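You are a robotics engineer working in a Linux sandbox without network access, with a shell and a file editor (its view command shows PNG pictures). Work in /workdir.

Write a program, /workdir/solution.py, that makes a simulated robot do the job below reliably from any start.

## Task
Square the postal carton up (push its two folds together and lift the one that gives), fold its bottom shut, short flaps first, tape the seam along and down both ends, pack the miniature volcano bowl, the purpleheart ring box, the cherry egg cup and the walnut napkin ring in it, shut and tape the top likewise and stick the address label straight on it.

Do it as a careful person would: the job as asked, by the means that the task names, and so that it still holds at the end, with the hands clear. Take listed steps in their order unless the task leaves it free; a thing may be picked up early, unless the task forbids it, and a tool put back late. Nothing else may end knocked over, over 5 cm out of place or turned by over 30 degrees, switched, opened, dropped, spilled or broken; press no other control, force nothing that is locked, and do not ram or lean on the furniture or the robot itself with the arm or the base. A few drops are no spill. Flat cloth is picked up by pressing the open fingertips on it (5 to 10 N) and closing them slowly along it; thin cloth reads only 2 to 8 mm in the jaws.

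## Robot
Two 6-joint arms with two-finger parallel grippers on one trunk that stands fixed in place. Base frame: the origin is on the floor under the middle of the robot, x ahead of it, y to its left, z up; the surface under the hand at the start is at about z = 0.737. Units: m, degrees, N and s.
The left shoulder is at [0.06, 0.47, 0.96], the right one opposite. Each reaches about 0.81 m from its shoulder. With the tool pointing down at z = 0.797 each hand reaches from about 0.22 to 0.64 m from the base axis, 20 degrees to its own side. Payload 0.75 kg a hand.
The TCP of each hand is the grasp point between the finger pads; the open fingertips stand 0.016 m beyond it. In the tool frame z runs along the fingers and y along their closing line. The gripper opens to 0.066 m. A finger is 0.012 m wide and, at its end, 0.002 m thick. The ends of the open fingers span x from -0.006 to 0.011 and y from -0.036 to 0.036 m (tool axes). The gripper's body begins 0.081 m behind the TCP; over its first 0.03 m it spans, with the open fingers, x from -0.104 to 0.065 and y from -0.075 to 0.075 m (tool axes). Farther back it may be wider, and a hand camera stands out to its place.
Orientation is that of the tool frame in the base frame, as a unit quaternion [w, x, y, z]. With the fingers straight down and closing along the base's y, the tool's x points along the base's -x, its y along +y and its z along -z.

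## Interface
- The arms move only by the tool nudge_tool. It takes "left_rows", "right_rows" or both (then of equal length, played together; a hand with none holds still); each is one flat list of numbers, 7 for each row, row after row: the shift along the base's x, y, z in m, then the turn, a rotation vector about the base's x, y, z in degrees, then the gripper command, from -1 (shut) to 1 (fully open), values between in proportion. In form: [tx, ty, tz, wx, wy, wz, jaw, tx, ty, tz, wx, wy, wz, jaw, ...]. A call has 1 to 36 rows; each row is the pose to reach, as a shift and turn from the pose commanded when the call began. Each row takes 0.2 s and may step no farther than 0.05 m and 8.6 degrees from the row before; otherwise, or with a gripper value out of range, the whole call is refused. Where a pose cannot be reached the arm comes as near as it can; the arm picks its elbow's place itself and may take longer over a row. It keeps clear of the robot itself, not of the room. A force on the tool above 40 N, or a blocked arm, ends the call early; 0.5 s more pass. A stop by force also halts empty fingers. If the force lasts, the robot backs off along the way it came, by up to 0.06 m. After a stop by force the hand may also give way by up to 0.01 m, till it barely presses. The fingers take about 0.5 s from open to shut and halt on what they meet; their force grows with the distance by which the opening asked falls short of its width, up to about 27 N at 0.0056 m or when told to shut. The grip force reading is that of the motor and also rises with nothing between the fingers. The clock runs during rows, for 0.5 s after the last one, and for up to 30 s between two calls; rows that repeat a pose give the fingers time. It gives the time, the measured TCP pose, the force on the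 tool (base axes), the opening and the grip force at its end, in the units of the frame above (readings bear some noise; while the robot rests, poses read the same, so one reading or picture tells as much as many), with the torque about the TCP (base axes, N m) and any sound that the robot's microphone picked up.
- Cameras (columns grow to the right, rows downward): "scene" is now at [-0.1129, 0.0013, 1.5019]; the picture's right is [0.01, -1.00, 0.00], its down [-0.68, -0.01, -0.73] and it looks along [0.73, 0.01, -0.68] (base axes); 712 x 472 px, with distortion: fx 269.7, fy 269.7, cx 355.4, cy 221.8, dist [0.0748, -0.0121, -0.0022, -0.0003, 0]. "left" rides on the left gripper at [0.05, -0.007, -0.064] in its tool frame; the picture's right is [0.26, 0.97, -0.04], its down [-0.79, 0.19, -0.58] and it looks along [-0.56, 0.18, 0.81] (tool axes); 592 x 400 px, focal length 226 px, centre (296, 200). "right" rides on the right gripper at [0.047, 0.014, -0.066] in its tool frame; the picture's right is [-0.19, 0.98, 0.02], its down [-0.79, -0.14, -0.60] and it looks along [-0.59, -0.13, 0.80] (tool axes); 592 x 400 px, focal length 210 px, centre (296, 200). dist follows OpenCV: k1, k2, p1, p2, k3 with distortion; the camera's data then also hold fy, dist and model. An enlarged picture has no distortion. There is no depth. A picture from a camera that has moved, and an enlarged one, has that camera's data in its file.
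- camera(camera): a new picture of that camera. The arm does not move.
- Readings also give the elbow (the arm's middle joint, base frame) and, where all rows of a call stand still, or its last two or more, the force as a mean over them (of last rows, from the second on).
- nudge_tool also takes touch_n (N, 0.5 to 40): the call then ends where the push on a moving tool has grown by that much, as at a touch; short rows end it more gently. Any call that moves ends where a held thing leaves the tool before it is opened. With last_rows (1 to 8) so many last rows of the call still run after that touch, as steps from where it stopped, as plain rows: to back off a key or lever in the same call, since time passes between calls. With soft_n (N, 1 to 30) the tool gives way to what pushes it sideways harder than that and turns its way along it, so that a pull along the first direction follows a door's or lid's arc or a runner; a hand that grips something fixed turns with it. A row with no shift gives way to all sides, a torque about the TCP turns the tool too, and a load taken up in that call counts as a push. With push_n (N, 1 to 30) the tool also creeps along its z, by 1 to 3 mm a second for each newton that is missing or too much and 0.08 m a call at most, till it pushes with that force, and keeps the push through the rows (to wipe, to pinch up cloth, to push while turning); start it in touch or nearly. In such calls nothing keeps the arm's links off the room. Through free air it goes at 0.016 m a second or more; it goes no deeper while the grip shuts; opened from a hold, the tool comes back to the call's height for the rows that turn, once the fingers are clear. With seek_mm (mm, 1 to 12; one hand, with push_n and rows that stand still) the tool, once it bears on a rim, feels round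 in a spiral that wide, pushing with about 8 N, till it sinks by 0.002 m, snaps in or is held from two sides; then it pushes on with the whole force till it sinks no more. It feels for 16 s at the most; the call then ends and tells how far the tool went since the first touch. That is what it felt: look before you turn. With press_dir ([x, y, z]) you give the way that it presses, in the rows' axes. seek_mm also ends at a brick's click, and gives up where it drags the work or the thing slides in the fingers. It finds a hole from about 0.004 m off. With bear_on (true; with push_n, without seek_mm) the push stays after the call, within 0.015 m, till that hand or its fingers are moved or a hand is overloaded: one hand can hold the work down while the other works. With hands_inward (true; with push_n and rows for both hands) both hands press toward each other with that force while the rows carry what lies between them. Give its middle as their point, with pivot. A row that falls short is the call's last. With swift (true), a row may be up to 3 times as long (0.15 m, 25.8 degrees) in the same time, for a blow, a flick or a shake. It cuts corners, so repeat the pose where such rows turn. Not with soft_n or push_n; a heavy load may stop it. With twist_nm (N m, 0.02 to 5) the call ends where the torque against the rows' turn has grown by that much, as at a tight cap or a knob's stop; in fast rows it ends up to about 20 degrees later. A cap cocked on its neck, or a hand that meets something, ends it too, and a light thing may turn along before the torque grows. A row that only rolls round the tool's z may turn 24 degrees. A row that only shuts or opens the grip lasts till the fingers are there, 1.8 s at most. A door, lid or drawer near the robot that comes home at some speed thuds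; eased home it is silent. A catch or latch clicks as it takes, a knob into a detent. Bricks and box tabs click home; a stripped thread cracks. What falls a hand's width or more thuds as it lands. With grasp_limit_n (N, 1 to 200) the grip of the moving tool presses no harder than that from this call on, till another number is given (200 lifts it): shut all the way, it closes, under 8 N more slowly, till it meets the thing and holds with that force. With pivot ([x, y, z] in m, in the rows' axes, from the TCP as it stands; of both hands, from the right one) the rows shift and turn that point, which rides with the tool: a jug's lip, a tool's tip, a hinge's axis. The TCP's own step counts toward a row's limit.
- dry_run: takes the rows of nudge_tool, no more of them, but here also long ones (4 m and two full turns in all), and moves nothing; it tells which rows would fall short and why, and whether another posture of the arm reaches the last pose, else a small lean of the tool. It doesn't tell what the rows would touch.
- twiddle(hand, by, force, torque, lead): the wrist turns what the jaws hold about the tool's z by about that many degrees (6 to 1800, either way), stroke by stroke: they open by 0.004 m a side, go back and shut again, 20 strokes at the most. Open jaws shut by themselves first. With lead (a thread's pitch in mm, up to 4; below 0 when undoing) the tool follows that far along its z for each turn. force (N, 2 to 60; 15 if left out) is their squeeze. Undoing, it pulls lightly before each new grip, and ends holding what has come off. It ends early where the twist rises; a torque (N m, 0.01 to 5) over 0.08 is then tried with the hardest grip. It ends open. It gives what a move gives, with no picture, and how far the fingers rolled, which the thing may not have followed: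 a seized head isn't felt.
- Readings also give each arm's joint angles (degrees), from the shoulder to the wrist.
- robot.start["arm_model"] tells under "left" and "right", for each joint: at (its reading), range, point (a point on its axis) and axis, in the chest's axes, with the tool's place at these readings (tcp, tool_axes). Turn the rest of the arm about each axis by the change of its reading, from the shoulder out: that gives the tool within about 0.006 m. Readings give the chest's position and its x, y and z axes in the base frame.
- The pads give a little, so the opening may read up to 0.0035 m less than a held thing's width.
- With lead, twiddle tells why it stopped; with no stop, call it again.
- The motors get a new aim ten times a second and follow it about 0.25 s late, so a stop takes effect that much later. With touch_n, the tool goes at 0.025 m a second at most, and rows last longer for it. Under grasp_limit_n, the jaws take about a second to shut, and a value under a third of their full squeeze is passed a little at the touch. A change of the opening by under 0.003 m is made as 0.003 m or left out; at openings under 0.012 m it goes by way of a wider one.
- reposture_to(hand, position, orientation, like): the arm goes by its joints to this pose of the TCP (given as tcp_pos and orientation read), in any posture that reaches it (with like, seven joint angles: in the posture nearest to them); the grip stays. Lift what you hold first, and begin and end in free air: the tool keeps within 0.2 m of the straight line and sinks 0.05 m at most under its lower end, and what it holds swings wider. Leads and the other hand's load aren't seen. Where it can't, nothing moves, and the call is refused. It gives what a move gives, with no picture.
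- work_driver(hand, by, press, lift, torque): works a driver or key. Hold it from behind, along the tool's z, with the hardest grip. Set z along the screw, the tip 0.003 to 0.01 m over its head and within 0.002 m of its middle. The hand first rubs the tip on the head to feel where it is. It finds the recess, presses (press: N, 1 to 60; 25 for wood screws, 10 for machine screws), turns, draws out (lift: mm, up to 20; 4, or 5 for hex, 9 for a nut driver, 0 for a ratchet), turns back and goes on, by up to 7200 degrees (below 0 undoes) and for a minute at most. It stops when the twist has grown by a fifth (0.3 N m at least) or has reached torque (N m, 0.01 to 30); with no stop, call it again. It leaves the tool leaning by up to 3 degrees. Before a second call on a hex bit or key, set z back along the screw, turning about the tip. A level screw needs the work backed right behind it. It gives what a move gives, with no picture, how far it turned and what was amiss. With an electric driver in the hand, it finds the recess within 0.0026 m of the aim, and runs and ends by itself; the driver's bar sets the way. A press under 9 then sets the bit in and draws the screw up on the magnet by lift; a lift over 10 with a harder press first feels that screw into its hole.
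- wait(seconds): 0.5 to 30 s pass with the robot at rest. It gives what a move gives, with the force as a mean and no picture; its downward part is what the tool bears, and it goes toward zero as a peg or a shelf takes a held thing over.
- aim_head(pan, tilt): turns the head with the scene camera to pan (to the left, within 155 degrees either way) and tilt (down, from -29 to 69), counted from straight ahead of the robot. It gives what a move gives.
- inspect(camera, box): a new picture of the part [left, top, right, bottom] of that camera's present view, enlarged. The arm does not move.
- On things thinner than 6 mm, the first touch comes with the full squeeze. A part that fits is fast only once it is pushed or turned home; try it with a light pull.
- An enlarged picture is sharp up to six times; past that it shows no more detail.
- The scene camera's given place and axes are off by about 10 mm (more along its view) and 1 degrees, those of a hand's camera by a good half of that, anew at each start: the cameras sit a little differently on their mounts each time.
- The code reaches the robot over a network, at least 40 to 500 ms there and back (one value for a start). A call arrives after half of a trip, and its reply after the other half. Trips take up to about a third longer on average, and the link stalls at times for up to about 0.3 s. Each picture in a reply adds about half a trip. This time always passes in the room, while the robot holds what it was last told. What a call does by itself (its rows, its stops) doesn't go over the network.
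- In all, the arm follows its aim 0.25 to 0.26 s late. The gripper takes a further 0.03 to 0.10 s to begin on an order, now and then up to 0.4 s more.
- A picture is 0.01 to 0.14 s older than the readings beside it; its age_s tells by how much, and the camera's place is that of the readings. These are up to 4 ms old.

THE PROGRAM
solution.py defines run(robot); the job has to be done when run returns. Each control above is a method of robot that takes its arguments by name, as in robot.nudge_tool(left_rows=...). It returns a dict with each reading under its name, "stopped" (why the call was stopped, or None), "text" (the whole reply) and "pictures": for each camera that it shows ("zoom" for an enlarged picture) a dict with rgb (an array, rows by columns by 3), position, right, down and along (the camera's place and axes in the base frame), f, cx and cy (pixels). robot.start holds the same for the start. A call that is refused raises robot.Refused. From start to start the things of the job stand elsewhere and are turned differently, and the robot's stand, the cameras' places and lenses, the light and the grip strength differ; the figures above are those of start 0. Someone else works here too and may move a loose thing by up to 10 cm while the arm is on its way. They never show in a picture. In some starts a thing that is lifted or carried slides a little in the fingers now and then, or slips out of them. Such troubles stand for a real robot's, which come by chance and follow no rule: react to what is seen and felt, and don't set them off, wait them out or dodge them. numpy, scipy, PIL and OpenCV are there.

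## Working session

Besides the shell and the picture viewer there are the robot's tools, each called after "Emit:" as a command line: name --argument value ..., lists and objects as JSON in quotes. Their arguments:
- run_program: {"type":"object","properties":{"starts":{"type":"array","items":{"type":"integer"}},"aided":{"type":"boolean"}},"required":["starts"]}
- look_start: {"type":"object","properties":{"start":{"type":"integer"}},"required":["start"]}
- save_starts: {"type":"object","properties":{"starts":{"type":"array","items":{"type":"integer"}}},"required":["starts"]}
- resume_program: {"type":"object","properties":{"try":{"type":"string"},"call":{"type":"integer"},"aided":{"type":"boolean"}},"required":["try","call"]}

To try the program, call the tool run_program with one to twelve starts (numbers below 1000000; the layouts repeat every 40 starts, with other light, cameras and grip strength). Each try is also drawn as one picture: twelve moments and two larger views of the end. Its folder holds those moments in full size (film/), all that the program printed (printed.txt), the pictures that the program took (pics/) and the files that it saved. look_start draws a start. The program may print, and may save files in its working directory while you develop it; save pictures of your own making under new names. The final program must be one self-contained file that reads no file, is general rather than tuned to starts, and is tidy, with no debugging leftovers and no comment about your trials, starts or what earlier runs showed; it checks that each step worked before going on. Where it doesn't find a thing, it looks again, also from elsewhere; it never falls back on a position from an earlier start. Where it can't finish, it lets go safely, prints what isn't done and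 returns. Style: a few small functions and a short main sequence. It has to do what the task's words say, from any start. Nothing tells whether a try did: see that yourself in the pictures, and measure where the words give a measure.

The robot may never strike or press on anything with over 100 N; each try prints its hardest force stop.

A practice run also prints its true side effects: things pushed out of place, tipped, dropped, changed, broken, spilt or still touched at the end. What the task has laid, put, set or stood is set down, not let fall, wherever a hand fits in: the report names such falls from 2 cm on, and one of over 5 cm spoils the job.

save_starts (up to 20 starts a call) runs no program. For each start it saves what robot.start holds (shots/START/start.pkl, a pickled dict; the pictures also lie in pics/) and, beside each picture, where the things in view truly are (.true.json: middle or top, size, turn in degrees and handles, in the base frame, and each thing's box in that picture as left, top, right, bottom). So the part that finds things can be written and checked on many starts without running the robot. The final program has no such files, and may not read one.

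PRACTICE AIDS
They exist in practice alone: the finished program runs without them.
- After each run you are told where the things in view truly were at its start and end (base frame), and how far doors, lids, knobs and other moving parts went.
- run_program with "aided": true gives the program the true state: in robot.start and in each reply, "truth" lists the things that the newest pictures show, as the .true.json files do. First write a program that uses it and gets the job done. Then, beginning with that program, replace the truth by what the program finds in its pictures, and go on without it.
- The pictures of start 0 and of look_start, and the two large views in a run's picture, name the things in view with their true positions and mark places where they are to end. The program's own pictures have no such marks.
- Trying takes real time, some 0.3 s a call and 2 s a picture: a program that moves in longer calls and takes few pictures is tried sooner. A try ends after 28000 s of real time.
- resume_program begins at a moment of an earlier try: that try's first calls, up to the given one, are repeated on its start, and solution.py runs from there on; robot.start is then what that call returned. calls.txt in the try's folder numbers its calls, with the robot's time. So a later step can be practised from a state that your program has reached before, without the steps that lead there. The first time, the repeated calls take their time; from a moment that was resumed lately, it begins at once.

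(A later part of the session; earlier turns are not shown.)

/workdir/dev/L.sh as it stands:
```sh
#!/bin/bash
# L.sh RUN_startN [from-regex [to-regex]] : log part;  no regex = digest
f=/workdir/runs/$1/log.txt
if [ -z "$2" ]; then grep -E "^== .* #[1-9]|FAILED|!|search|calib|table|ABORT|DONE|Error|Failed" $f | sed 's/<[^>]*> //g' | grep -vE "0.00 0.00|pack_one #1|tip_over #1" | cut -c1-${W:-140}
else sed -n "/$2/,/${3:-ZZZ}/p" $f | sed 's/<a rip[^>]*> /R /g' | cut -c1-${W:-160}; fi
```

Emit:
run_program --starts '[4,6,7,8,10,15,25,26]' --aided true

```text
start 4: the program ran to its end; ended at 1334 s after 627 calls; force stops 0; side effects: none; picture: runs/088_start4/film.png
truly, at the start (base frame, m): postal carton middle [0.36, -0.157, 0.742], turned -87.0 degrees; miniature volcano bowl middle [0.427, 0.125, 0.752], turned -98.0 degrees; postal carton inside top [0.316, -0.159, 0.819], turned -87.0 degrees; purpleheart ring box middle [0.455, 0.048, 0.762], turned -19.0 degrees; cherry egg cup middle [0.503, 0.149, 0.759], turned 61.0 degrees; walnut napkin ring middle [0.312, -0.008, 0.757], turned 141.0 degrees; address label middle [0.61, 0.07, 0.816], turned -100.0 degrees; jaw screw middle [0.39, 0.246, 0.775], turned -177.0 degrees; jaw screw middle [0.436, 0.248, 0.775], turned -177.0 degrees; jaw screw middle [0.482, 0.251, 0.775], turned -177.0 degrees; screw rack middle [0.482, 0.251, 0.759], turned -87.0 degrees; jaw screw middle [0.528, 0.254, 0.775], turned -177.0 degrees; postal carton left bottom flap middle [0.274, -0.132, 0.749], turned to 0.0 degrees (shut 90.0, open 0.0); red hex key middle [0.581, 0.257, 0.798], turned -87.0 degrees; postal carton left wall middle [0.358, -0.127, 0.749], turned to 2.0 degrees (shut 90.0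, open 0.0); postal carton front bottom flap middle [0.271, -0.162, 0.742], turned to 0.0 degrees (shut 90.0, open 0.0)
truly, at the end (base frame, m): postal carton middle [0.43, -0.027, 0.793], turned -18.0 degrees; miniature volcano bowl middle [0.364, -0.058, 0.759], turned -86.0 degrees; postal carton inside top [0.406, -0.1, 0.749], turned -18.0 degrees; purpleheart ring box middle [0.381, -0.126, 0.767], turned 156.0 degrees; cherry egg cup middle [0.427, -0.067, 0.763], turned 26.0 degrees; walnut napkin ring middle [0.441, -0.144, 0.764], turned -10.0 degrees; address label middle [0.414, -0.074, 0.846], turned -108.0 degrees; dovetail jaw middle [0.339, 0.509, 0.754], turned 47.0 degrees; dovetail jaw middle [0.423, 0.479, 0.754], turned -16.0 degrees; jaw screw middle [0.39, 0.246, 0.775], turned -177.0 degrees; jaw screw middle [0.436, 0.248, 0.775], turned -177.0 degrees; dovetail jaw middle [0.479, 0.595, 0.754], turned 109.0 degrees; jaw screw middle [0.482, 0.251, 0.775], turned -177.0 degrees; red tape gun middle [0.498, -0.467, 0.77], turned 4.0 degrees; screw rack middle [0.482, 0.251, 0.759], turned -87.0 degrees; red hex key middle [0.581, 0.257, 0.798], turned -87.0 degrees
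truly, parts that move: postal carton left bottom flap turns from 90 (shut) to 0 (open) degrees: 0 at the start, 0 to 156.4 on the way, 89.7 at the end; postal carton left wall turns from 90 (shut) to 0 (open) degrees: 2 at the start, 2 to 135 on the way, 89 at the end; postal carton front bottom flap turns from 90 (shut) to 0 (open) degrees: 0 at the start, -1.4 to 90.5 on the way, 90 at the end; postal carton left top flap turns from 90 (shut) to 0 (open) degrees: 0 at the start, 0 to 151.2 on the way, 90 at the end; postal carton front top flap turns from 90 (shut) to 0 (open) degrees: 0 at the start, -33.4 to 90.3 on the way, 90.3 at the end; postal carton back top flap turns from 90 (shut) to 0 (open) degrees: 0 at the start, -44.1 to 90.3 on the way, 90.1 at the end; postal carton back wall turns from 90 (shut) to 0 (open) degrees: 178 at the start, 45 to 178 on the way, 91 at the end; postal carton back bottom flap turns from 90 (shut) to 0 (open) degrees: 0 at the start, -10.7 to 90.5 on the way, 90 at the end

start 6: the program ran to its end; ended at 1804 s after 1052 calls; force stops 0; side effects: none; picture: runs/088_start6/film.png
truly, at the start (base frame, m): postal carton middle [0.479, -0.125, 0.744], turned -95.0 degrees; miniature volcano bowl middle [0.376, 0.147, 0.752], turned 165.0 degrees; postal carton inside top [0.434, -0.122, 0.821], turned -95.0 degrees; purpleheart ring box middle [0.394, 0.03, 0.762], turned 65.0 degrees; cherry egg cup middle [0.481, 0.003, 0.761], turned -99.0 degrees; walnut napkin ring middle [0.478, 0.109, 0.759], turned -178.0 degrees; address label middle [0.615, 0.064, 0.817], turned -95.0 degrees; jaw screw middle [0.467, 0.268, 0.776], turned -174.0 degrees; jaw screw middle [0.512, 0.273, 0.776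], turned -174.0 degrees; postal carton back bottom flap middle [0.378, -0.268, 0.753], turned to 0.0 degrees (shut 90.0, open 0.0); screw rack middle [0.558, 0.277, 0.761], turned -84.0 degrees; postal carton front bottom flap middle [0.39, -0.118, 0.744], turned to 0.0 degrees (shut 90.0, open 0.0); postal carton back wall middle [0.467, -0.275, 0.753], turned to 178.0 degrees (shut 90.0, open 0.0); postal carton left bottom flap middle [0.397, -0.088, 0.75], turned to 0.0 degrees (shut 90.0, open 0.0); red hex key middle [0.658, 0.287, 0.799], turned -84.0 degrees; label feeder middle [0.641, 0.062, 0.78], turned -95.0 degrees
truly, at the end (base frame, m): postal carton middle [0.433, -0.05, 0.794], turned -20.0 degrees; miniature volcano bowl middle [0.367, -0.078, 0.759], turned -74.0 degrees; postal carton inside top [0.407, -0.122, 0.75], turned -20.0 degrees; purpleheart ring box middle [0.381, -0.153, 0.768], turned -108.0 degrees; cherry egg cup middle [0.427, -0.082, 0.765], turned -76.0 degrees; walnut napkin ring middle [0.448, -0.178, 0.766], turned -71.0 degrees; address label middle [0.414, -0.107, 0.847], turned -113.0 degrees; dovetail jaw middle [0.401, 0.435, 0.756], turned -32.0 degrees; dovetail jaw middle [0.44, 0.519, 0.756], turned 114.0 degrees; jaw screw middle [0.467, 0.268, 0.776], turned -174.0 degrees; red tape gun middle [0.435, -0.625, 0.792], turned 103.0 degrees; jaw screw middle [0.512, 0.273, 0.776], turned -174.0 degrees; postal carton back top flap middle [0.398, -0.16, 0.845], turned to 90.2 degrees (shut 90.0, open 0.0); screw rack middle [0.558, 0.277, 0.761], turned -84.0 degrees; dovetail jaw middle [0.572, 0.606, 0.756], turned 63.0 degrees; postal carton back wall middle [0.385, -0.196, 0.794], turned to 91.5 degrees (shut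 90.0, open 0.0)
truly, parts that move: postal carton back bottom flap turns from 90 (shut) to 0 (open) degrees: 0 at the start, -6.7 to 90.5 on the way, 90 at the end; postal carton front bottom flap turns from 90 (shut) to 0 (open) degrees: 0 at the start, -1.1 to 90.5 on the way, 90 at the end; postal carton back wall turns from 90 (shut) to 0 (open) degrees: 178 at the start, 45 to 178 on the way, 91.5 at the end; postal carton left bottom flap turns from 90 (shut) to 0 (open) degrees: 0 at the start, 0 to 155.3 on the way, 89.7 at the end; postal carton left wall turns from 90 (shut) to 0 (open) degrees: 2 at the start, 2 to 135 on the way, 88.5 at the end; postal carton left top flap turns from 90 (shut) to 0 (open) degrees: 0 at the start, 0 to 155.6 on the way, 91.1 at the end; postal carton front top flap turns from 90 (shut) to 0 (open) degrees: 0 at the start, -34.3 to 90.4 on the way, 90.3 at the end; postal carton back top flap turns from 90 (shut) to 0 (open) degrees: 0 at the start, -48.2 to 90.4 on the way, 90.2 at the end

start 7: the program ran to its end; ended at 1284 s after 582 calls; force stops 0; side effects: none; picture: runs/088_start7/film.png
truly, at the start (base frame, m): postal carton middle [0.473, -0.124, 0.737], turned -75.0 degrees; miniature volcano bowl middle [0.461, 0.034, 0.746], turned -83.0 degrees; postal carton inside top [0.43, -0.135, 0.814], turned -75.0 degrees; purpleheart ring box middle [0.295, 0.096, 0.756], turned -143.0 degrees; cherry egg cup middle [0.355, 0.146, 0.755], turned -115.0 degrees; walnut napkin ring middle [0.392, 0.043, 0.751], turned 124.0 degrees; address label middle [0.576, 0.11, 0.81], turned -76.0 degrees; jaw screw middle [0.359, 0.239, 0.769], turned -163.0 degrees; postal carton front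 bottom flap middle [0.387, -0.146, 0.737], turned to 0.0 degrees (shut 90.0, open 0.0); postal carton back bottom flap middle [0.426, -0.291, 0.746], turned to 0.0 degrees (shut 90.0, open 0.0); postal carton left bottom flap middle [0.384, -0.116, 0.743], turned to 0.0 degrees (shut 90.0, open 0.0); jaw screw middle [0.403, 0.252, 0.769], turned -163.0 degrees; jaw screw middle [0.446, 0.266, 0.769], turned -163.0 degrees; postal carton back wall middle [0.512, -0.268, 0.746], turned to 178.0 degrees (shut 90.0, open 0.0); postal carton left wall middle [0.466, -0.094, 0.743], turned to 2.0 degrees (shut 90.0, open 0.0); screw rack middle [0.446, 0.266, 0.754], turned -73.0 degrees
truly, at the end (base frame, m): postal carton middle [0.414, -0.052, 0.787], turned -38.0 degrees; miniature volcano bowl middle [0.357, -0.047, 0.753], turned -114.0 degrees; postal carton inside top [0.366, -0.112, 0.743], turned -38.0 degrees; purpleheart ring box middle [0.337, -0.131, 0.762], turned 23.0 degrees; cherry egg cup middle [0.386, -0.072, 0.759], turned 145.0 degrees; walnut napkin ring middle [0.378, -0.153, 0.758], turned -15.0 degrees; address label middle [0.576, 0.11, 0.81], turned -76.0 degrees; dovetail jaw middle [0.33, 0.486, 0.749], turned 9.0 degrees; dovetail jaw middle [0.393, 0.541, 0.749], turned 160.0 degrees; dovetail jaw middle [0.298, 0.597, 0.749], turned 62.0 degrees; jaw screw middle [0.359, 0.239, 0.769], turned -163.0 degrees; jaw screw middle [0.403, 0.252, 0.769], turned -163.0 degrees; red hex key middle [0.542, 0.296, 0.792], turned -73.0 degrees; jaw screw middle [0.446, 0.266, 0.769], turned -163.0 degrees; postal carton back top flap middle [0.315, -0.187, 0.874], turned to -22.0 degrees (shut 90.0, open 0.0); postal carton right top flap middle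 [0.452, -0.18, 0.872], turned to 0.7 degrees (shut 90.0, open 0.0)
truly, parts that move: postal carton front bottom flap turns from 90 (shut) to 0 (open) degrees: 0 at the start, -1.4 to 90.5 on the way, 90.3 at the end; postal carton back bottom flap turns from 90 (shut) to 0 (open) degrees: 0 at the start, -8.6 to 90.5 on the way, 90.2 at the end; postal carton left bottom flap turns from 90 (shut) to 0 (open) degrees: 0 at the start, 0 to 155.2 on the way, 90 at the end; postal carton back wall turns from 90 (shut) to 0 (open) degrees: 178 at the start, 45 to 178 on the way, 92.5 at the end; postal carton left wall turns from 90 (shut) to 0 (open) degrees: 2 at the start, 2 to 135 on the way, 87.5 at the end; postal carton left top flap turns from 90 (shut) to 0 (open) degrees: 0 at the start, 0 to 19.1 on the way, 19.1 at the end; postal carton front top flap turns from 90 (shut) to 0 (open) degrees: 0 at the start, -39 to 9 on the way, -19.8 at the end; postal carton back top flap turns from 90 (shut) to 0 (open) degrees: 0 at the start, -46.5 to 2.4 on the way, -22 at the end

start 8: the program ran to its end; ended at 1303 s after 671 calls; force stops 0; side effects: none; picture: runs/088_start8/film.png
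truly, at the start (base frame, m): postal carton middle [0.426, -0.071, 0.74], turned -60.0 degrees; miniature volcano bowl middle [0.369, 0.163, 0.749], turned -44.0 degrees; postal carton inside top [0.388, -0.093, 0.817], turned -60.0 degrees; purpleheart ring box middle [0.399, 0.245, 0.758], turned -89.0 degrees; cherry egg cup middle [0.306, 0.091, 0.758], turned -13.0 degrees; walnut napkin ring middle [0.281, 0.194, 0.754], turned 80.0 degrees; address label middle [0.526, 0.18, 0.814], turned -66.0 degrees; red hex key middle [0.493, 0.303, 0.796], turned -98.0 degrees; jaw screw middle [0.44, 0.311, 0.773], turned 172.0 degrees; jaw screw middle [0.394, 0.318, 0.773], turned 172.0 degrees; jaw screw middle [0.349, 0.325, 0.773], turned 172.0 degrees; label feeder middle [0.55, 0.191, 0.776], turned -66.0 degrees; screw rack middle [0.394, 0.318, 0.757], turned -98.0 degrees; jaw screw middle [0.303, 0.331, 0.773], turned 172.0 degrees; postal carton left bottom flap middle [0.338, -0.088, 0.747], turned to 0.0 degrees (shut 90.0, open 0.0); postal carton front bottom flap middle [0.35, -0.116, 0.74], turned to 0.0 degrees (shut 90.0, open 0.0)
truly, at the end (base frame, m): postal carton middle [0.44, -0.016, 0.791], turned -16.0 degrees; miniature volcano bowl middle [0.375, -0.053, 0.756], turned -68.0 degrees; postal carton inside top [0.42, -0.09, 0.746], turned -16.0 degrees; purpleheart ring box middle [0.396, -0.12, 0.764], turned 96.0 degrees; cherry egg cup middle [0.442, -0.054, 0.762], turned -46.0 degrees; walnut napkin ring middle [0.46, -0.139, 0.762], turned -62.0 degrees; address label middle [0.432, -0.063, 0.843], turned -106.0 degrees; jaw screw middle [0.303, 0.331, 0.773], turned 172.0 degrees; jaw screw middle [0.349, 0.325, 0.773],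 turned 172.0 degrees; jaw screw middle [0.394, 0.318, 0.773], turned 172.0 degrees; red hex key middle [0.493, 0.303, 0.796], turned -98.0 degrees; dovetail jaw middle [0.323, 0.579, 0.752], turned -24.0 degrees; screw rack middle [0.394, 0.318, 0.757], turned -98.0 degrees; jaw screw middle [0.44, 0.311, 0.773], turned 172.0 degrees; dovetail jaw middle [0.316, 0.653, 0.752], turned 70.0 degrees; dovetail jaw middle [0.406, 0.705, 0.752], turned 102.0 degrees
truly, parts that move: postal carton left bottom flap turns from 90 (shut) to 0 (open) degrees: 0 at the start, 0 to 154.6 on the way, 89.7 at the end; postal carton front bottom flap turns from 90 (shut) to 0 (open) degrees: 0 at the start, -1.2 to 90.5 on the way, 90 at the end; postal carton left wall turns from 90 (shut) to 0 (open) degrees: 2 at the start, 2 to 135 on the way, 88.8 at the end; postal carton left top flap turns from 90 (shut) to 0 (open) degrees: 0 at the start, 0 to 153.4 on the way, 90 at the end; postal carton front top flap turns from 90 (shut) to 0 (open) degrees: 0 at the start, -38.9 to 90.3 on the way, 90.3 at the end; postal carton back wall turns from 90 (shut) to 0 (open) degrees: 178 at the start, 45 to 178 on the way, 91.2 at the end; postal carton back top flap turns from 90 (shut) to 0 (open) degrees: 0 at the start, -43.8 to 90.3 on the way, 90.1 at the end; postal carton back bottom flap turns from 90 (shut) to 0 (open) degrees: 0 at the start, -9.6 to 90.5 on the way, 90 at the end

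start 10: the program ran to its end; ended at 1073 s after 538 calls; force stops 6, the hardest at 67 N; side effects: pk bowl on the floor; pk bowl was dropped, not set down; picture: runs/088_start10/film.png
truly, at the start (base frame, m): postal carton middle [0.42, -0.167, 0.749], turned -79.0 degrees; miniature volcano bowl middle [0.344, 0.145, 0.757], turned -107.0 degrees; postal carton inside top [0.376, -0.176, 0.825], turned -79.0 degrees; purpleheart ring box middle [0.396, 0.031, 0.768], turned -119.0 degrees; cherry egg cup middle [0.475, 0.034, 0.768], turned 121.0 degrees; walnut napkin ring middle [0.454, 0.161, 0.763], turned 3.0 degrees; address label middle [0.601, 0.083, 0.822], turned -102.0 degrees; postal carton left bottom flap middle [0.331, -0.154, 0.755], turned to 0.0 degrees (shut 90.0, open 0.0); postal carton front bottom flap middle [0.333, -0.184, 0.749], turned to 0.0 degrees (shut 90.0, open 0.0); postal carton left wall middle [0.414, -0.138, 0.755], turned to 2.0 degrees (shut 90.0, open 0.0); postal carton back bottom flap middle [0.361, -0.331, 0.758], turned to 0.0 degrees (shut 90.0, open 0.0); screw rack middle [0.518, 0.252, 0.765], turned -111.0 degrees; postal carton back wall middle [0.449, -0.314, 0.758], turned to 178.0 degrees (shut 90.0, open 0.0); red hex key middle [0.611, 0.215, 0.804], turned -111.0 degrees; postal carton left top flap middle [0.498, -0.122, 0.755], turned to 0.0 degrees (shut 90.0, open 0.0); postal carton front top flap middle [0.507, -0.15, 0.749], turned to 0.0 degrees (shut 90.0, open 0.0)
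truly, at the end (base frame, m): postal carton middle [0.426, -0.056, 0.799], turned -19.0 degrees; miniature volcano bowl middle [0.234, -0.253, 0.017], turned -34.0 degrees; postal carton inside top [0.4, -0.128, 0.755], turned -19.0 degrees; purpleheart ring box middle [0.377, -0.156, 0.774], turned 48.0 degrees; cherry egg cup middle [0.475, 0.034, 0.768], turned 121.0 degrees; walnut napkin ring middle [0.44, -0.18, 0.77], turned -129.0 degrees; address label middle [0.601, 0.083, 0.822], turned -102.0 degrees; dovetail jaw middle [0.397, 0.446, 0.76], turned -4.0 degrees; postal carton back top flap middle [0.375, -0.218, 0.885], turned to -24.5 degrees (shut 90.0, open 0.0); dovetail jaw middle [0.429, 0.55, 0.76], turned 42.0 degrees; dovetail jaw middle [0.502, 0.558, 0.76], turned 148.0 degrees; postal carton right top flap middle [0.503, -0.165, 0.884], turned to 1.3 degrees (shut 90.0, open 0.0); red tape gun middle [0.519, -0.498, 0.776], turned 8.0 degrees; postal carton back wall middle [0.381, -0.203, 0.799], turned to 92.5 degrees (shut 90.0, open 0.0); screw rack middle [0.518, 0.252, 0.765], turned -111.0 degrees
truly, parts that move: postal carton left bottom flap turns from 90 (shut) to 0 (open) degrees: 0 at the start, 0 to 154 on the way, 90 at the end; postal carton front bottom flap turns from 90 (shut) to 0 (open) degrees: 0 at the start, -1.4 to 90.4 on the way, 90.3 at the end; postal carton left wall turns from 90 (shut) to 0 (open) degrees: 2 at the start, 2 to 135 on the way, 87.5 at the end; postal carton back bottom flap turns from 90 (shut) to 0 (open) degrees: 0 at the start, -9.5 to 90.4 on the way, 90.2 at the end; postal carton back wall turns from 90 (shut) to 0 (open) degrees: 178 at the start, 45 to 178 on the way, 92.5 at the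 end; postal carton left top flap turns from 90 (shut) to 0 (open) degrees: 0 at the start, 0 to 0 on the way, 0 at the end; postal carton front top flap turns from 90 (shut) to 0 (open) degrees: 0 at the start, -40.3 to 7.9 on the way, -20.8 at the end; postal carton back top flap turns from 90 (shut) to 0 (open) degrees: 0 at the start, -46.1 to 2.2 on the way, -24.5 at the end

start 15: the program ran to its end; ended at 1275 s after 735 calls; force stops 0; side effects: none; picture: runs/088_start15/film.png
truly, at the start (base frame, m): postal carton middle [0.386, -0.164, 0.743], turned 5.0 degrees; miniature volcano bowl middle [0.399, 0.034, 0.752], turned 169.0 degrees; postal carton inside top [0.39, -0.208, 0.82], turned 5.0 degrees; purpleheart ring box middle [0.372, 0.152, 0.762], turned 170.0 degrees; cherry egg cup middle [0.311, 0.004, 0.762], turned 22.0 degrees; walnut napkin ring middle [0.308, 0.147, 0.757], turned 29.0 degrees; address label middle [0.5, 0.074, 0.817], turned -90.0 degrees; postal carton left wall middle [0.356, -0.166, 0.75], turned to 2.0 degrees (shut 90.0, open 0.0); postal carton left bottom flap middle [0.363, -0.251, 0.75], turned to 0.0 degrees (shut 90.0, open 0.0); postal carton front bottom flap middle [0.393, -0.252, 0.743], turned to 0.0 degrees (shut 90.0, open 0.0); postal carton left top flap middle [0.35, -0.081, 0.75], turned to 0.0 degrees (shut 90.0, open 0.0); postal carton front top flap middle [0.379, -0.075, 0.743], turned to 0.0 degrees (shut 90.0, open 0.0); postal carton back wall middle [0.536, -0.152, 0.752], turned to 178.0 degrees (shut 90.0, open 0.0); postal carton back bottom flap middle [0.543, -0.24, 0.752], turned to 0.0 degrees (shut 90.0, open 0.0); red tape gun middle [0.456, -0.381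, 0.77], turned -22.0 degrees; red hex key middle [0.516, 0.214, 0.798], turned -117.0 degrees
truly, at the end (base frame, m): postal carton middle [0.43, -0.025, 0.794], turned -16.0 degrees; miniature volcano bowl middle [0.368, -0.057, 0.759], turned -84.0 degrees; postal carton inside top [0.409, -0.099, 0.749], turned -16.0 degrees; purpleheart ring box middle [0.386, -0.126, 0.767], turned 13.0 degrees; cherry egg cup middle [0.431, -0.066, 0.765], turned -1.0 degrees; walnut napkin ring middle [0.451, -0.149, 0.764], turned -115.0 degrees; address label middle [0.421, -0.071, 0.846], turned -104.0 degrees; jaw screw middle [0.344, 0.299, 0.775], turned 153.0 degrees; dovetail jaw middle [0.385, 0.523, 0.755], turned -42.0 degrees; dovetail jaw middle [0.384, 0.654, 0.755], turned 84.0 degrees; screw rack middle [0.426, 0.258, 0.76], turned -117.0 degrees; red tape gun middle [0.448, -0.383, 0.77], turned -25.0 degrees; red hex key middle [0.516, 0.214, 0.798], turned -117.0 degrees; dovetail jaw middle [0.533, 0.602, 0.755], turned 72.0 degrees; postal carton back top flap middle [0.402, -0.137, 0.844], turned to 90.2 degrees (shut 90.0, open 0.0); postal carton back wall middle [0.391, -0.174, 0.794], turned to 91.4 degrees (shut 90.0, open 0.0)
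truly, parts that move: postal carton left wall turns from 90 (shut) to 0 (open) degrees: 2 at the start, 2 to 135 on the way, 88.6 at the end; postal carton left bottom flap turns from 90 (shut) to 0 (open) degrees: 0 at the start, 0 to 155.3 on the way, 89.7 at the end; postal carton front bottom flap turns from 90 (shut) to 0 (open) degrees: 0 at the start, -1.4 to 90.5 on the way, 90 at the end; postal carton left top flap turns from 90 (shut) to 0 (open) degrees: 0 at the start, 0 to 150.4 on the way, 90 at the end; postal carton front top flap turns from 90 (shut) to 0 (open) degrees: 0 at the start, -36.8 to 90.3 on the way, 90.3 at the end; postal carton back wall turns from 90 (shut) to 0 (open) degrees: 178 at the start, 45 to 178 on the way, 91.4 at the end; postal carton back bottom flap turns from 90 (shut) to 0 (open) degrees: 0 at the start, -16 to 90.5 on the way, 90 at the end; postal carton back top flap turns from 90 (shut) to 0 (open) degrees: 0 at the start, -44.9 to 90.3 on the way, 90.2 at the end

start 25: the program ran to its end; ended at 1344 s after 692 calls; force stops 0; side effects: none; picture: runs/088_start25/film.png
truly, at the start (base frame, m): postal carton middle [0.381, 0.011, 0.75], turned -80.0 degrees; miniature volcano bowl middle [0.296, 0.233, 0.758], turned 178.0 degrees; postal carton inside top [0.337, 0.003, 0.827], turned -80.0 degrees; purpleheart ring box middle [0.404, 0.201, 0.768], turned -165.0 degrees; cherry egg cup middle [0.262, 0.13, 0.769], turned -73.0 degrees; walnut napkin ring middle [0.36, 0.257, 0.765], turned -106.0 degrees; address label middle [0.517, 0.225, 0.823], turned -99.0 degrees; jaw screw middle [0.325, 0.348, 0.782], turned -158.0 degrees; jaw screw middle [0.367, 0.365, 0.782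], turned -158.0 degrees; postal carton left bottom flap middle [0.293, 0.026, 0.756], turned to 0.0 degrees (shut 90.0, open 0.0); postal carton front bottom flap middle [0.294, -0.005, 0.75], turned to 0.0 degrees (shut 90.0, open 0.0); jaw screw middle [0.41, 0.382, 0.782], turned -158.0 degrees; red hex key middle [0.503, 0.419, 0.805], turned -68.0 degrees; postal carton left wall middle [0.376, 0.04, 0.756], turned to 2.0 degrees (shut 90.0, open 0.0); jaw screw middle [0.453, 0.399, 0.782], turned -158.0 degrees; screw rack middle [0.41, 0.382, 0.767], turned -68.0 degrees
truly, at the end (base frame, m): postal carton middle [0.428, -0.056, 0.801], turned -21.0 degrees; miniature volcano bowl middle [0.365, -0.088, 0.766], turned -89.0 degrees; purpleheart ring box middle [0.377, -0.155, 0.773], turned 0.0 degrees; cherry egg cup middle [0.426, -0.099, 0.773], turned -119.0 degrees; walnut napkin ring middle [0.437, -0.176, 0.772], turned 123.0 degrees; address label middle [0.413, -0.098, 0.853], turned -111.0 degrees; jaw screw middle [0.325, 0.348, 0.782], turned -158.0 degrees; jaw screw middle [0.367, 0.365, 0.782], turned -158.0 degrees; red hex key middle [0.503, 0.419, 0.805], turned -68.0 degrees; jaw screw middle [0.41, 0.382, 0.782], turned -158.0 degrees; jaw screw middle [0.453, 0.399, 0.782], turned -158.0 degrees; screw rack middle [0.41, 0.382, 0.767], turned -68.0 degrees; dovetail jaw middle [0.333, 0.628, 0.762], turned 124.0 degrees; dovetail jaw middle [0.225, 0.624, 0.762], turned -33.0 degrees; dovetail jaw middle [0.403, 0.689, 0.762], turned 54.0 degrees; dovetail jaw middle [0.248, 0.706, 0.762], turned 108.0 degrees
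truly, parts that move: postal carton left bottom flap turns from 90 (shut) to 0 (open) degrees: 0 at the start, 0 to 155.3 on the way, 89.7 at the end; postal carton front bottom flap turns from 90 (shut) to 0 (open) degrees: 0 at the start, -1.2 to 90.4 on the way, 90 at the end; postal carton left wall turns from 90 (shut) to 0 (open) degrees: 2 at the start, 2 to 135 on the way, 88.8 at the end; postal carton left top flap turns from 90 (shut) to 0 (open) degrees: 0 at the start, -0.2 to 152 on the way, 90.1 at the end; postal carton front top flap turns from 90 (shut) to 0 (open) degrees: 0 at the start, -39.1 to 90.3 on the way, 90.3 at the end; postal carton back top flap turns from 90 (shut) to 0 (open) degrees: 0 at the start, -46 to 90.3 on the way, 90.2 at the end; postal carton back wall turns from 90 (shut) to 0 (open) degrees: 178 at the start, 45 to 178 on the way, 91.2 at the end; postal carton back bottom flap turns from 90 (shut) to 0 (open) degrees: 0 at the start, -8.8 to 90.4 on the way, 90 at the end

start 26: the program ran to its end; ended at 962 s after 536 calls; force stops 5, the hardest at 66 N; side effects: none; picture: runs/088_start26/film.png
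truly, at the start (base frame, m): postal carton middle [0.372, -0.2, 0.743], turned -97.0 degrees; miniature volcano bowl middle [0.455, -0.019, 0.752], turned 62.0 degrees; postal carton inside top [0.328, -0.194, 0.82], turned -97.0 degrees; purpleheart ring box middle [0.402, 0.1, 0.762], turned -109.0 degrees; cherry egg cup middle [0.306, 0.032, 0.762], turned -10.0 degrees; walnut napkin ring middle [0.34, 0.105, 0.757], turned -75.0 degrees; address label middle [0.58, 0.0, 0.816], turned -122.0 degrees; postal carton left wall middle [0.376, -0.17, 0.749], turned to 2.0 degrees (shut 90.0, open 0.0); postal carton left top flap middle [0.46, -0.181, 0.749], turned to 0.0 degrees (shut 90.0, open 0.0); postal carton front top flap middle [0.46, -0.211, 0.743], turned to 0.0 degrees (shut 90.0, open 0.0); jaw screw middle [0.409, 0.218, 0.775], turned 155.0 degrees; postal carton back wall middle [0.353, -0.348, 0.752], turned to 178.0 degrees (shut 90.0, open 0.0); postal carton back top flap middle [0.441, -0.36, 0.752], turned to 0.0 degrees (shut 90.0, open 0.0); postal carton left bottom flap middle [0.292, -0.159, 0.749], turned to 0.0 degrees (shut 90.0, open 0.0); postal carton front bottom flap middle [0.284, -0.188, 0.743], turned to 0.0 degrees (shut 90.0, open 0.0); red hex key middle [0.583, 0.137, 0.798], turned -115.0 degrees
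truly, at the end (base frame, m): postal carton middle [0.411, -0.036, 0.794], turned -18.0 degrees; postal carton inside top [0.387, -0.109, 0.749], turned -18.0 degrees; purpleheart ring box middle [0.341, -0.137, 0.77], turned 69.0 degrees; cherry egg cup middle [0.404, -0.074, 0.765], turned 15.0 degrees; walnut napkin ring middle [0.382, -0.16, 0.761], turned 147.0 degrees; address label middle [0.58, 0.0, 0.816], turned -122.0 degrees; dovetail jaw middle [0.367, 0.469, 0.755], turned 22.0 degrees; dovetail jaw middle [0.358, 0.35, 0.755], turned -10.0 degrees; postal carton back top flap middle [0.366, -0.198, 0.88], turned to -22.2 degrees (shut 90.0, open 0.0); red tape gun middle [0.457, -0.544, 0.77], turned 33.0 degrees; jaw screw middle [0.409, 0.218, 0.775], turned 155.0 degrees; dovetail jaw middle [0.492, 0.559, 0.755], turned 140.0 degrees; postal carton right top flap middle [0.492, -0.142, 0.879], turned to 1.1 degrees (shut 90.0, open 0.0); dovetail jaw middle [0.553, 0.515, 0.755], turned 72.0 degrees; postal carton back wall middle [0.37, -0.184, 0.794], turned to 92.5 degrees (shut 90.0, open 0.0); jaw screw middle [0.492, 0.179, 0.775], turned 155.0 degrees
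truly, parts that move: postal carton left wall turns from 90 (shut) to 0 (open) degrees: 2 at the start, 2 to 135 on the way, 87.5 at the end; postal carton left top flap turns from 90 (shut) to 0 (open) degrees: 0 at the start, 0 to 22.1 on the way, 16.1 at the end; postal carton front top flap turns from 90 (shut) to 0 (open) degrees: 0 at the start, -38.3 to 7.8 on the way, -19.3 at the end; postal carton back wall turns from 90 (shut) to 0 (open) degrees: 178 at the start, 45 to 178 on the way, 92.5 at the end; postal carton back top flap turns from 90 (shut) to 0 (open) degrees: 0 at the start, -42.7 to 2.1 on the way, -22.2 at the end; postal carton left bottom flap turns from 90 (shut) to 0 (open) degrees: 0 at the start, 0 to 155.3 on the way, 90 at the end; postal carton front bottom flap turns from 90 (shut) to 0 (open) degrees: 0 at the start, -1.3 to 90.5 on the way, 90.3 at the end; postal carton back bottom flap turns from 90 (shut) to 0 (open) degrees: 0 at the start, -9.3 to 90.5 on the way, 90.2 at the end
```

```bash
cd /workdir && for s in 4 6 7 8 10 15 25 26; do echo "--- $s"; W=130 dev/L.sh 088_start$s | grep -vE "^calib|^table" | head -24; done
```

```text
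--- 4
  search carton 0.39 0.57
  search label feeder 0.56 0.87
DONE
--- 6
  182 FAILED the carton did not open @1029: 414 -128 748 yaw -96 tilt 2 a 2  | l 1 -2 4 F 5 -6 1 g 66 | r 4 9 4 F 1 5 12 g 43
== 0 square_up #1 call 188 t 326 cpu 31
  search carton 0.36 0.51
  ! 487 stopped in row 5 (right hand): the held thing left the tool
  489 FAILED a thing slipped from the hand @876: 424 -49 794 yaw -20 tilt 90 a 88 bb90 bf90 bl90 tf-17 | r -0 -0 -0 F 1 5 -1 g 0
== 9 pack_one #2 call 495 t 937 cpu 84
== 9 pack_one #3 call 513 t 963 cpu 88
== 9 pack_one #4 call 531 t 991 cpu 92
  ! 555 stopped in row 5 (left hand): the held thing left the tool
  557 FAILED the napkin ring is not in the hand @880:  | l -1 5 -5 F 7 -7 -1 g 3
  search napkin ring 0.02 0.81
== 10 pack_one #2 call 622 t 1116 cpu 102
== 10 pack_one #3 call 641 t 1148 cpu 105
== 10 pack_one #4 call 658 t 1175 cpu 108
  ! 666 right hand out of reach, approached as far as the arm can: row 2 (row 2: the arm is stretched; short by 0.008 m and 2.0 de
  668 FAILED a move was cut short @876: 424 -49 794 yaw -20 tilt 90 a 88 bf90 bl90 tf-17 | r -0 1 -5 F 4 10 0 g 47
== 10 pack_one #5 call 758 t 1285 cpu 110
  !! centre box 19 28 -20 0
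  ! 886 stopped in row 15 (right hand): the held thing left the tool
  888 FAILED a thing slipped from the hand @1392: 435 -49 794 yaw -20 tilt 90 a 88 bf90 bl90 tb90 tf90 tl91 tr90 | l 0 0 -2 F 0 0 
  search label feeder 0.49 0.88
  search tape gun 0.06 0.77
  967 FAILED the tape gun was not found @1238: 433 -50 794 yaw -20 tilt 90 a 88 tb90
== 16 tidy_up #1 call 973 t 1702 cpu 141
--- 7
  search carton 0.31 0.52
  search volcano bowl 0.33 0.50
  362 FAILED the egg cup is not in the hand @880: 422 -45 787 yaw -20 tilt 90 a 88 bf90 bl90 tf-20 | l 1 -4 6 F -2 1 12 g 8
  search egg cup 0.28 0.78
  ! 382 stopped in row 3 (left hand): the held thing left the tool
== 8 pack_one #2 call 393 t 836 cpu 69
  !! centre box -29 7 -38 -60
  ! 481 right hand out of reach, approached as far as the arm can: row 3 (row 3: the arm would meet the robot's body; short by 0.0
  484 FAILED a move was cut short @1139: 413 -53 787 yaw -38 tilt 90 a 88 bb90 bf90 bl90 tb-25 tf-20 tl19 | l -1 0 -0 F -3 2 0 g 5
  !! limit 488 right -7 sing 15 69 -37 0 154 -96 15 125 _run_code:88/let_go:1530/lift_clear:1513
  ! 488 right hand out of reach, approached as far as the arm can: row 7 (row 7: joint 6 at its end (1 is at the shoulder); short 
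== 11 fold_short_flaps #1 call 493 t 1050 cpu 84
  !! centre box -28 7 -38 -60
  ! 498 right hand out of reach, approached as far as the arm can: row 3 (row 3: the arm would meet the robot's body; short by 0.0
  501 FAILED a move was cut short @1139: 413 -53 787 yaw -38 tilt 90 a 88 bb90 bf90 bl90 br90 tb-24 tf-20 tl19 | l 0 -0 -1 F 2 -2 
  !! limit 505 right -3 sing 13 68 -37 0 154 -95 13 123 _run_code:88/let_go:1530/lift_clear:1513
  ! 505 right hand out of reach, approached as far as the arm can: row 8 (row 8: joint 6 at its end (1 is at the shoulder); short 
== 11 fold_short_flaps #2 call 510 t 1096 cpu 86
  !! centre box -29 7 -38 -60
  ! 515 right hand out of reach, approached as far as the arm can: row 3 (row 3: the arm would meet the robot's body; short by 0.0
  518 FAILED a move was cut short @1139: 413 -53 787 yaw -38 tilt 90 a 88 bb90 bf90 bl90 tb-23 tf-20 tl19 | l 0 0 -1 F -4 3 1 g 53
  !! limit 522 right -2 sing 13 68 -38 0 154 -94 13 122 _run_code:88/let_go:1530/lift_clear:1513
  ! 522 right hand out of reach, approached as far as the arm can: row 8 (row 8: joint 6 at its end (1 is at the shoulder); short 
== 11 fold_short_flaps #3 call 527 t 1141 cpu 89
--- 8
  search carton 0.34 0.49
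  search label feeder 0.40 0.79
DONE
--- 10
  search carton 0.34 0.52
  search volcano bowl 0.06 0.47
== 7 pack_one #2 call 359 t 756 cpu 67
== 7 pack_one #3 call 379 t 790 cpu 71
  !! resync left 5 3 26
  ! 443 stopped in row 2 (left hand): the force on the tool passed its limit at 67 N (the readings are from after the stop)
  445 FAILED a move was cut short @880: 426 -56 799 yaw -19 tilt 90 a -1 tb-24 | l 2 -1 0 F -1 1 1 g 63
  ! 459 stopped in row 2 (left hand): the force on the tool passed its limit at 61 N (the readings are from after the stop)
  461 FAILED a move was cut short @880: 426 -56 799 yaw -19 tilt 90 a -1 tb-24 | l 1 -0 -0 F -4 0 2 g 63
== 9 pack_one #2 call 468 t 957 cpu 85
  ! 475 stopped in row 2 (left hand): the force on the tool passed its limit at 58 N (the readings are from after the stop)
  477 FAILED a move was cut short @880: 426 -56 799 yaw -19 tilt 90 a -1 tb-24 | l 1 -2 0 F -2 -0 2 g 62
== 9 pack_one #3 call 484 t 983 cpu 88
  ! 491 stopped in row 2 (left hand): the force on the tool passed its limit at 61 N (the readings are from after the stop)
  493 FAILED a move was cut short @880: 426 -56 799 yaw -19 tilt 90 a -1 tb-24 | l -0 0 -0 F 1 -0 8 g 65
== 9 pack_one #4 call 500 t 1009 cpu 92
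  ! 507 stopped in row 2 (left hand): the force on the tool passed its limit at 61 N (the readings are from after the stop)
  509 FAILED a move was cut short @880: 426 -56 799 yaw -19 tilt 90 a -1 tb-24 | l 1 -0 1 F 1 0 2 g 63
== 9 pack_one #5 call 516 t 1036 cpu 95
  !! resync left 3 1 22
  ! 525 stopped in row 2 (left hand): the force on the tool passed its limit at 57 N (the readings are from after the stop)
  527 FAILED a move was cut short @880: 426 -56 799 yaw -19 tilt 90 a -1 tb-24 | l -0 0 0 F -3 0 8 g 65
ABORT Traceback (most recent call last):
    raise Failed(reason)
--- 15
  ! 219 left hand out of reach, approached as far as the arm can: row 10 (row 10: the arm would meet the robot's body; short by 0.
  222 FAILED a move was cut short @1029: 345 -42 746 yaw -71 tilt 1 a 66  | l 0 0 -0 F -1 -1 -2 g 66 | r 1 -2 0 F -2 -3 -1 g 43
== 0 square_up #1 call 228 t 359 cpu 36
  search label feeder 0.56 0.88
DONE
--- 25
  search egg cup 0.50 0.73
  !! limit 220 right -99 sing 83 23 36 0 26 27 89 -46 main:203/_run_code:88/tape:1380/aim:1343
  !! limit 222 right -99 sing 92 24 43 0 15 27 92 -44 main:203/_run_code:88/tape:1380/aim:1343
  !! limit 224 right -99 sing 93 24 44 0 15 26 93 -43 main:203/_run_code:88/tape:1380/aim:1343
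  ! 224 right hand out of reach, approached as far as the arm can: row 1 (row 1: the arm is stretched; short by 0.008 m and 0.0 de
  226 FAILED a move was cut short @1380: 438 -38 874 yaw 163 tilt 90 a 87 bb90 bf79 bl91 br94 | l -3 -3 -1 F 2 -8 17 g 53 | r -3 -
  !! limit 227 right -99 sing 87 24 26 0 21 26 91 -45 _run_code:88/let_go:1521/lift_clear:1513
== 4 tape #1 call 244 t 484 cpu 39
  !! centre box 14 38 -18 0
  search carton 0.38 0.54
  !! centre box 12 37 -18 0
DONE
--- 26
  ! 461 stopped in row 6 (right hand): the force on the tool passed its limit at 43 N (the readings are from after the stop)
  463 FAILED a move was cut short @876: 414 -35 799 yaw -16 tilt 90 a 88 bb90 bf90 bl90 br90 tb-22 tf-19 tl16 | r -1 -1 1 F -1 -0 
== 10 pack_one #2 call 470 t 866 cpu 79
  search volcano bowl 0.02 0.65
  !! resync left 4 1 22
  ! 480 stopped in row 2 (left hand): the force on the tool passed its limit at 58 N (the readings are from after the stop)
  482 FAILED a move was cut short @880: 411 -36 794 yaw -18 tilt 90 a -1  | l -0 0 0 F 4 -2 6 g 64
== 10 pack_one #3 call 489 t 891 cpu 83
  ! 494 stopped in row 2 (left hand): the force on the tool passed its limit at 43 N (the readings are from after the stop)
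  496 FAILED a move was cut short @880: 411 -36 794 yaw -18 tilt 90 a -1  | l 0 -0 0 F 1 -0 2 g 66
== 10 pack_one #4 call 502 t 911 cpu 86
  ! 508 stopped in row 2 (left hand): the force on the tool passed its limit at 66 N (the readings are from after the stop)
  510 FAILED a move was cut short @880: 411 -36 794 yaw -18 tilt 90 a -1  | l 0 -0 -0 F -3 0 8 g 66
== 10 pack_one #5 call 519 t 935 cpu 90
  ! 524 stopped in row 2 (left hand): the force on the tool passed its limit at 44 N (the readings are from after the stop)
  526 FAILED a move was cut short @880: 411 -36 794 yaw -18 tilt 90 a -1  | l -0 0 0 F 0 -0 2 g 66
ABORT Traceback (most recent call last):
    raise Failed(reason)
<run_path>.Failed: a move was cut short
```

```bash
cd /workdir; W=150 dev/L.sh 088_start10 "== 7 pack_one #0" "== 9 pack_one #1" | grep -v " carton 0" | head -50
```

```text
== 7 pack_one #0 call 317 t 694 cpu 58
  320 ring box 0.66 401 33 6 | e 5 2 yaw -119
  pack egg cup -184 -900 -308 -900
  shift volcano bowl left 346 146 747 -> 360 110 747 0 -60 -56 -46 -45 -45 -33 -32 -31 -28 -27 -26 -26 ease 100 100 -1.00
  327 grip: 343 152 757 yaw -117 tilt 0 z 0 21 tip 343 148 5 | l -2 2 -0 F -2 2 2 g 43
  332 put: 359 114 758 yaw -117 tilt 0 z 0 21 tip 360 110 6 | l -0 0 -0 F 1 -1 2 g 43
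== 7 pack_one #1 call 337 t 725 cpu 62
  340 ring box 0.65 401 33 6 | e 5 2 yaw -119
  pack egg cup -185 -900 -308 -900
  shift volcano bowl left 360 115 747 -> 300 100 747 0 -132 -127 -113 -107 -99 -92 -77 -34 -30 -29 -27 -26 ease 100 100 -1.00
  344 volcano bowl 0.44 360 115 58 | e 1 1 yaw -117
  347 grip: 360 118 757 yaw -125 tilt 0 z 0 21 tip 360 115 4 | l -1 -0 -2 F 1 -1 1 g 43
  352 put: 300 103 759 yaw -125 tilt 0 z 1 22 tip 300 100 5 | l 0 0 -0 F 2 -0 2 g 43
<thud>   search volcano bowl 0.06 0.47
  358 volcano bowl 0.32 560 394 99 | e 326 647 yaw -34
== 7 pack_one #2 call 359 t 756 cpu 67
  362 ring box 0.67 401 33 3 | e 5 2 yaw -119
  363 volcano bowl 0.27 559 389 104 | e 325 642 yaw -34
  pack egg cup -186 -900 -308 -900
  shift napkin ring left 454 161 747 -> 360 110 747 0 -29 -29 -27 -20 -16 -10 0 19 26 38 39 40 ease 100 100 -1.00
  369 grip: 455 160 763 yaw 5 tilt 0 z 0 32 tip 453 162 8 | l -1 0 -3 F 2 -2 2 g 48
  374 put: 361 108 764 yaw 5 tilt 1 z 1 33 tip 359 109 9 | l -1 -1 -1 F -1 0 1 g 48
== 7 pack_one #3 call 379 t 790 cpu 71
  382 ring box 0.66 401 33 3 | e 5 2 yaw -119
  383 volcano bowl 0.28 559 388 106 | e 325 641 yaw -34
  pack napkin ring -184 30 -307 -900
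  in napkin ring 12 22 -54
  388 grip: 360 109 763 yaw 4 tilt 0 z 0 32 tip 362 109 10 | r 0 1 -1 F -1 -1 2 g 49
  393 put: 440 -180 770 yaw -129 tilt 0 z 7 39 tip 444 -178 22 | r 1 -2 1 F -1 0 5 g 49
== 8 pack_one #0 call 397 t 828 cpu 73
  399 ring box 0.67 401 33 3 | e 5 2 yaw -119
  400 volcano bowl 0.27 560 387 109 | e 326 640 yaw -34
  pack egg cup -181 -307 -900
  shift ring box left 401 33 747 -> 340 120 747 -20 -28 -22 -16 -15 -14 -4 -4 16 27 35 42 43 ease 74 100 -0.87
  403 ring box 0.52 401 33 1 | e 5 2 yaw -119
  406 grip: 395 31 768 yaw -119 tilt 0 z 0 42 tip 401 33 8 | l -0 0 -3 F -2 2 4 g 41
  411 put: 333 120 768 yaw -138 tilt 1 z 0 42 tip 338 122 8 | l -2 2 -3 F -2 1 2 g 41
  415 ring box 0.70 339 122 -15 | e 5 2 yaw -138
== 8 pack_one #1 call 416 t 859 cpu 76
  418 ring box 0.70 339 122 -14 | e 5 2 yaw -138
  419 volcano bowl 0.26 559 387 108 | e 325 640 yaw -34
  pack ring box -184 80 -900
  in ring box 6 13 -93
  421 ring box 0.70 339 122 -17 | e 5 2 yaw -138
  424 grip: 337 119 768 yaw -140 tilt 0 z 0 42 tip 339 119 7 | r -0 -3 -4 F -2 -6 3 g 40
  430 put: 375 -155 781 yaw 47 tilt 1 z 13 56 tip 380 -153 20 | r 0 1 -1 F -0 1 1 g 40
== 9 pack_one #0 call 434 t 900 cpu 78
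  436 volcano bowl 0.27 560 386 112 | e 326 639 yaw -34
  pack egg cup -186 -900
  shift volcano bowl left 560 386 747 -> 360 110 747 -40 -29 -28 -17 -17 -15 -10 2 17 26 27 37 42 ease -415 100 -1.00
```

```bash
cd /workdir && W=150 dev/L.sh 088_start26 "== 7 pack_one #0" "== 10 pack_one #3" | grep -vE " carton 0|^==|shift|pack " | head -50
```

```text
  347 napkin ring 0.78 338 101 -1 | e -2 -4 yaw -75
  in napkin ring 13 22 -54
  351 napkin ring 0.78 338 101 -2 | e -2 -4 yaw -75
  354 grip: 337 106 757 yaw -75 tilt 0 z -4 29 tip 337 102 7 | r -0 0 -4 F -0 1 4 g 48
  359 put: 438 -177 770 yaw 152 tilt 0 z 9 42 tip 438 -176 20 | r 2 -1 -0 F 0 -0 2 g 47
  372 grip: 294 157 762 yaw -9 tilt 0 z -4 37 tip 292 156 12 | l -0 0 -2 F 0 -0 4 g 43
  377 put: 302 101 762 yaw -9 tilt 1 z -4 38 tip 300 100 13 | l 0 -0 -1 F 0 0 1 g 43
  381 egg cup 0.82 301 98 3 | e -2 -3 yaw -9
  383 egg cup 0.82 301 98 3 | e -2 -3 yaw -9
  in egg cup 15 35 72
  387 egg cup 0.81 301 98 4 | e -2 -3 yaw -9
  390 grip: 304 101 762 yaw -5 tilt 2 z -4 39 tip 303 97 14 | r 2 -1 -0 F -1 -2 2 g 41
  395 put: 422 -89 772 yaw 13 tilt 1 z 6 49 tip 419 -95 24 | r -1 -1 0 F -0 1 3 g 40
  407 grip: 402 100 762 yaw -110 tilt 0 z -4 38 tip 403 96 10 | l -0 -1 -1 F 1 0 3 g 41
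  412 put: 289 124 763 yaw -109 tilt 0 z -3 39 tip 290 120 11 | l -0 -0 -1 F 0 -0 2 g 41
  in ring box 7 12 -87
  424 grip: 289 124 762 yaw -109 tilt 0 z -4 38 tip 290 120 6 | r 0 -2 -5 F -2 -2 3 g 41
  430 put: 374 -151 775 yaw 72 tilt 1 z 8 51 tip 374 -153 20 | r 1 -1 -1 F -0 -0 1 g 41
  441 grip: 411 37 752 yaw 59 tilt 0 z -4 18 tip 409 32 1 | l -1 -1 -5 F 3 -3 4 g 40
  446 put: 292 127 754 yaw 59 tilt 1 z -2 21 tip 290 122 3 | l -0 2 -3 F -1 1 1 g 40
  in volcano bowl -6 35 114
  457 grip: 291 128 752 yaw 60 tilt 0 z -4 18 tip 292 123 3 | r 1 -1 -2 F -1 -1 2 g 40
  ! 461 stopped in row 6 (right hand): the force on the tool passed its limit at 43 N (the readings are from after the stop)
  463 FAILED a move was cut short @876: 414 -35 799 yaw -16 tilt 90 a 88 bb90 bf90 bl90 br90 tb-22 tf-19 tl16 | r -1 -1 1 F -1 -0 0 g 39
  search volcano bowl 0.02 0.65
  473 volcano bowl 0.35 491 334 109 | e 168 406 yaw 91 TILT 146
  476 volcano bowl 0.31 491 330 116 | e 168 402 yaw 91 TILT 146
  !! resync left 4 1 22
  ! 480 stopped in row 2 (left hand): the force on the tool passed its limit at 58 N (the readings are from after the stop)
  482 FAILED a move was cut short @880: 411 -36 794 yaw -18 tilt 90 a -1  | l -0 0 0 F 4 -2 6 g 64
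```

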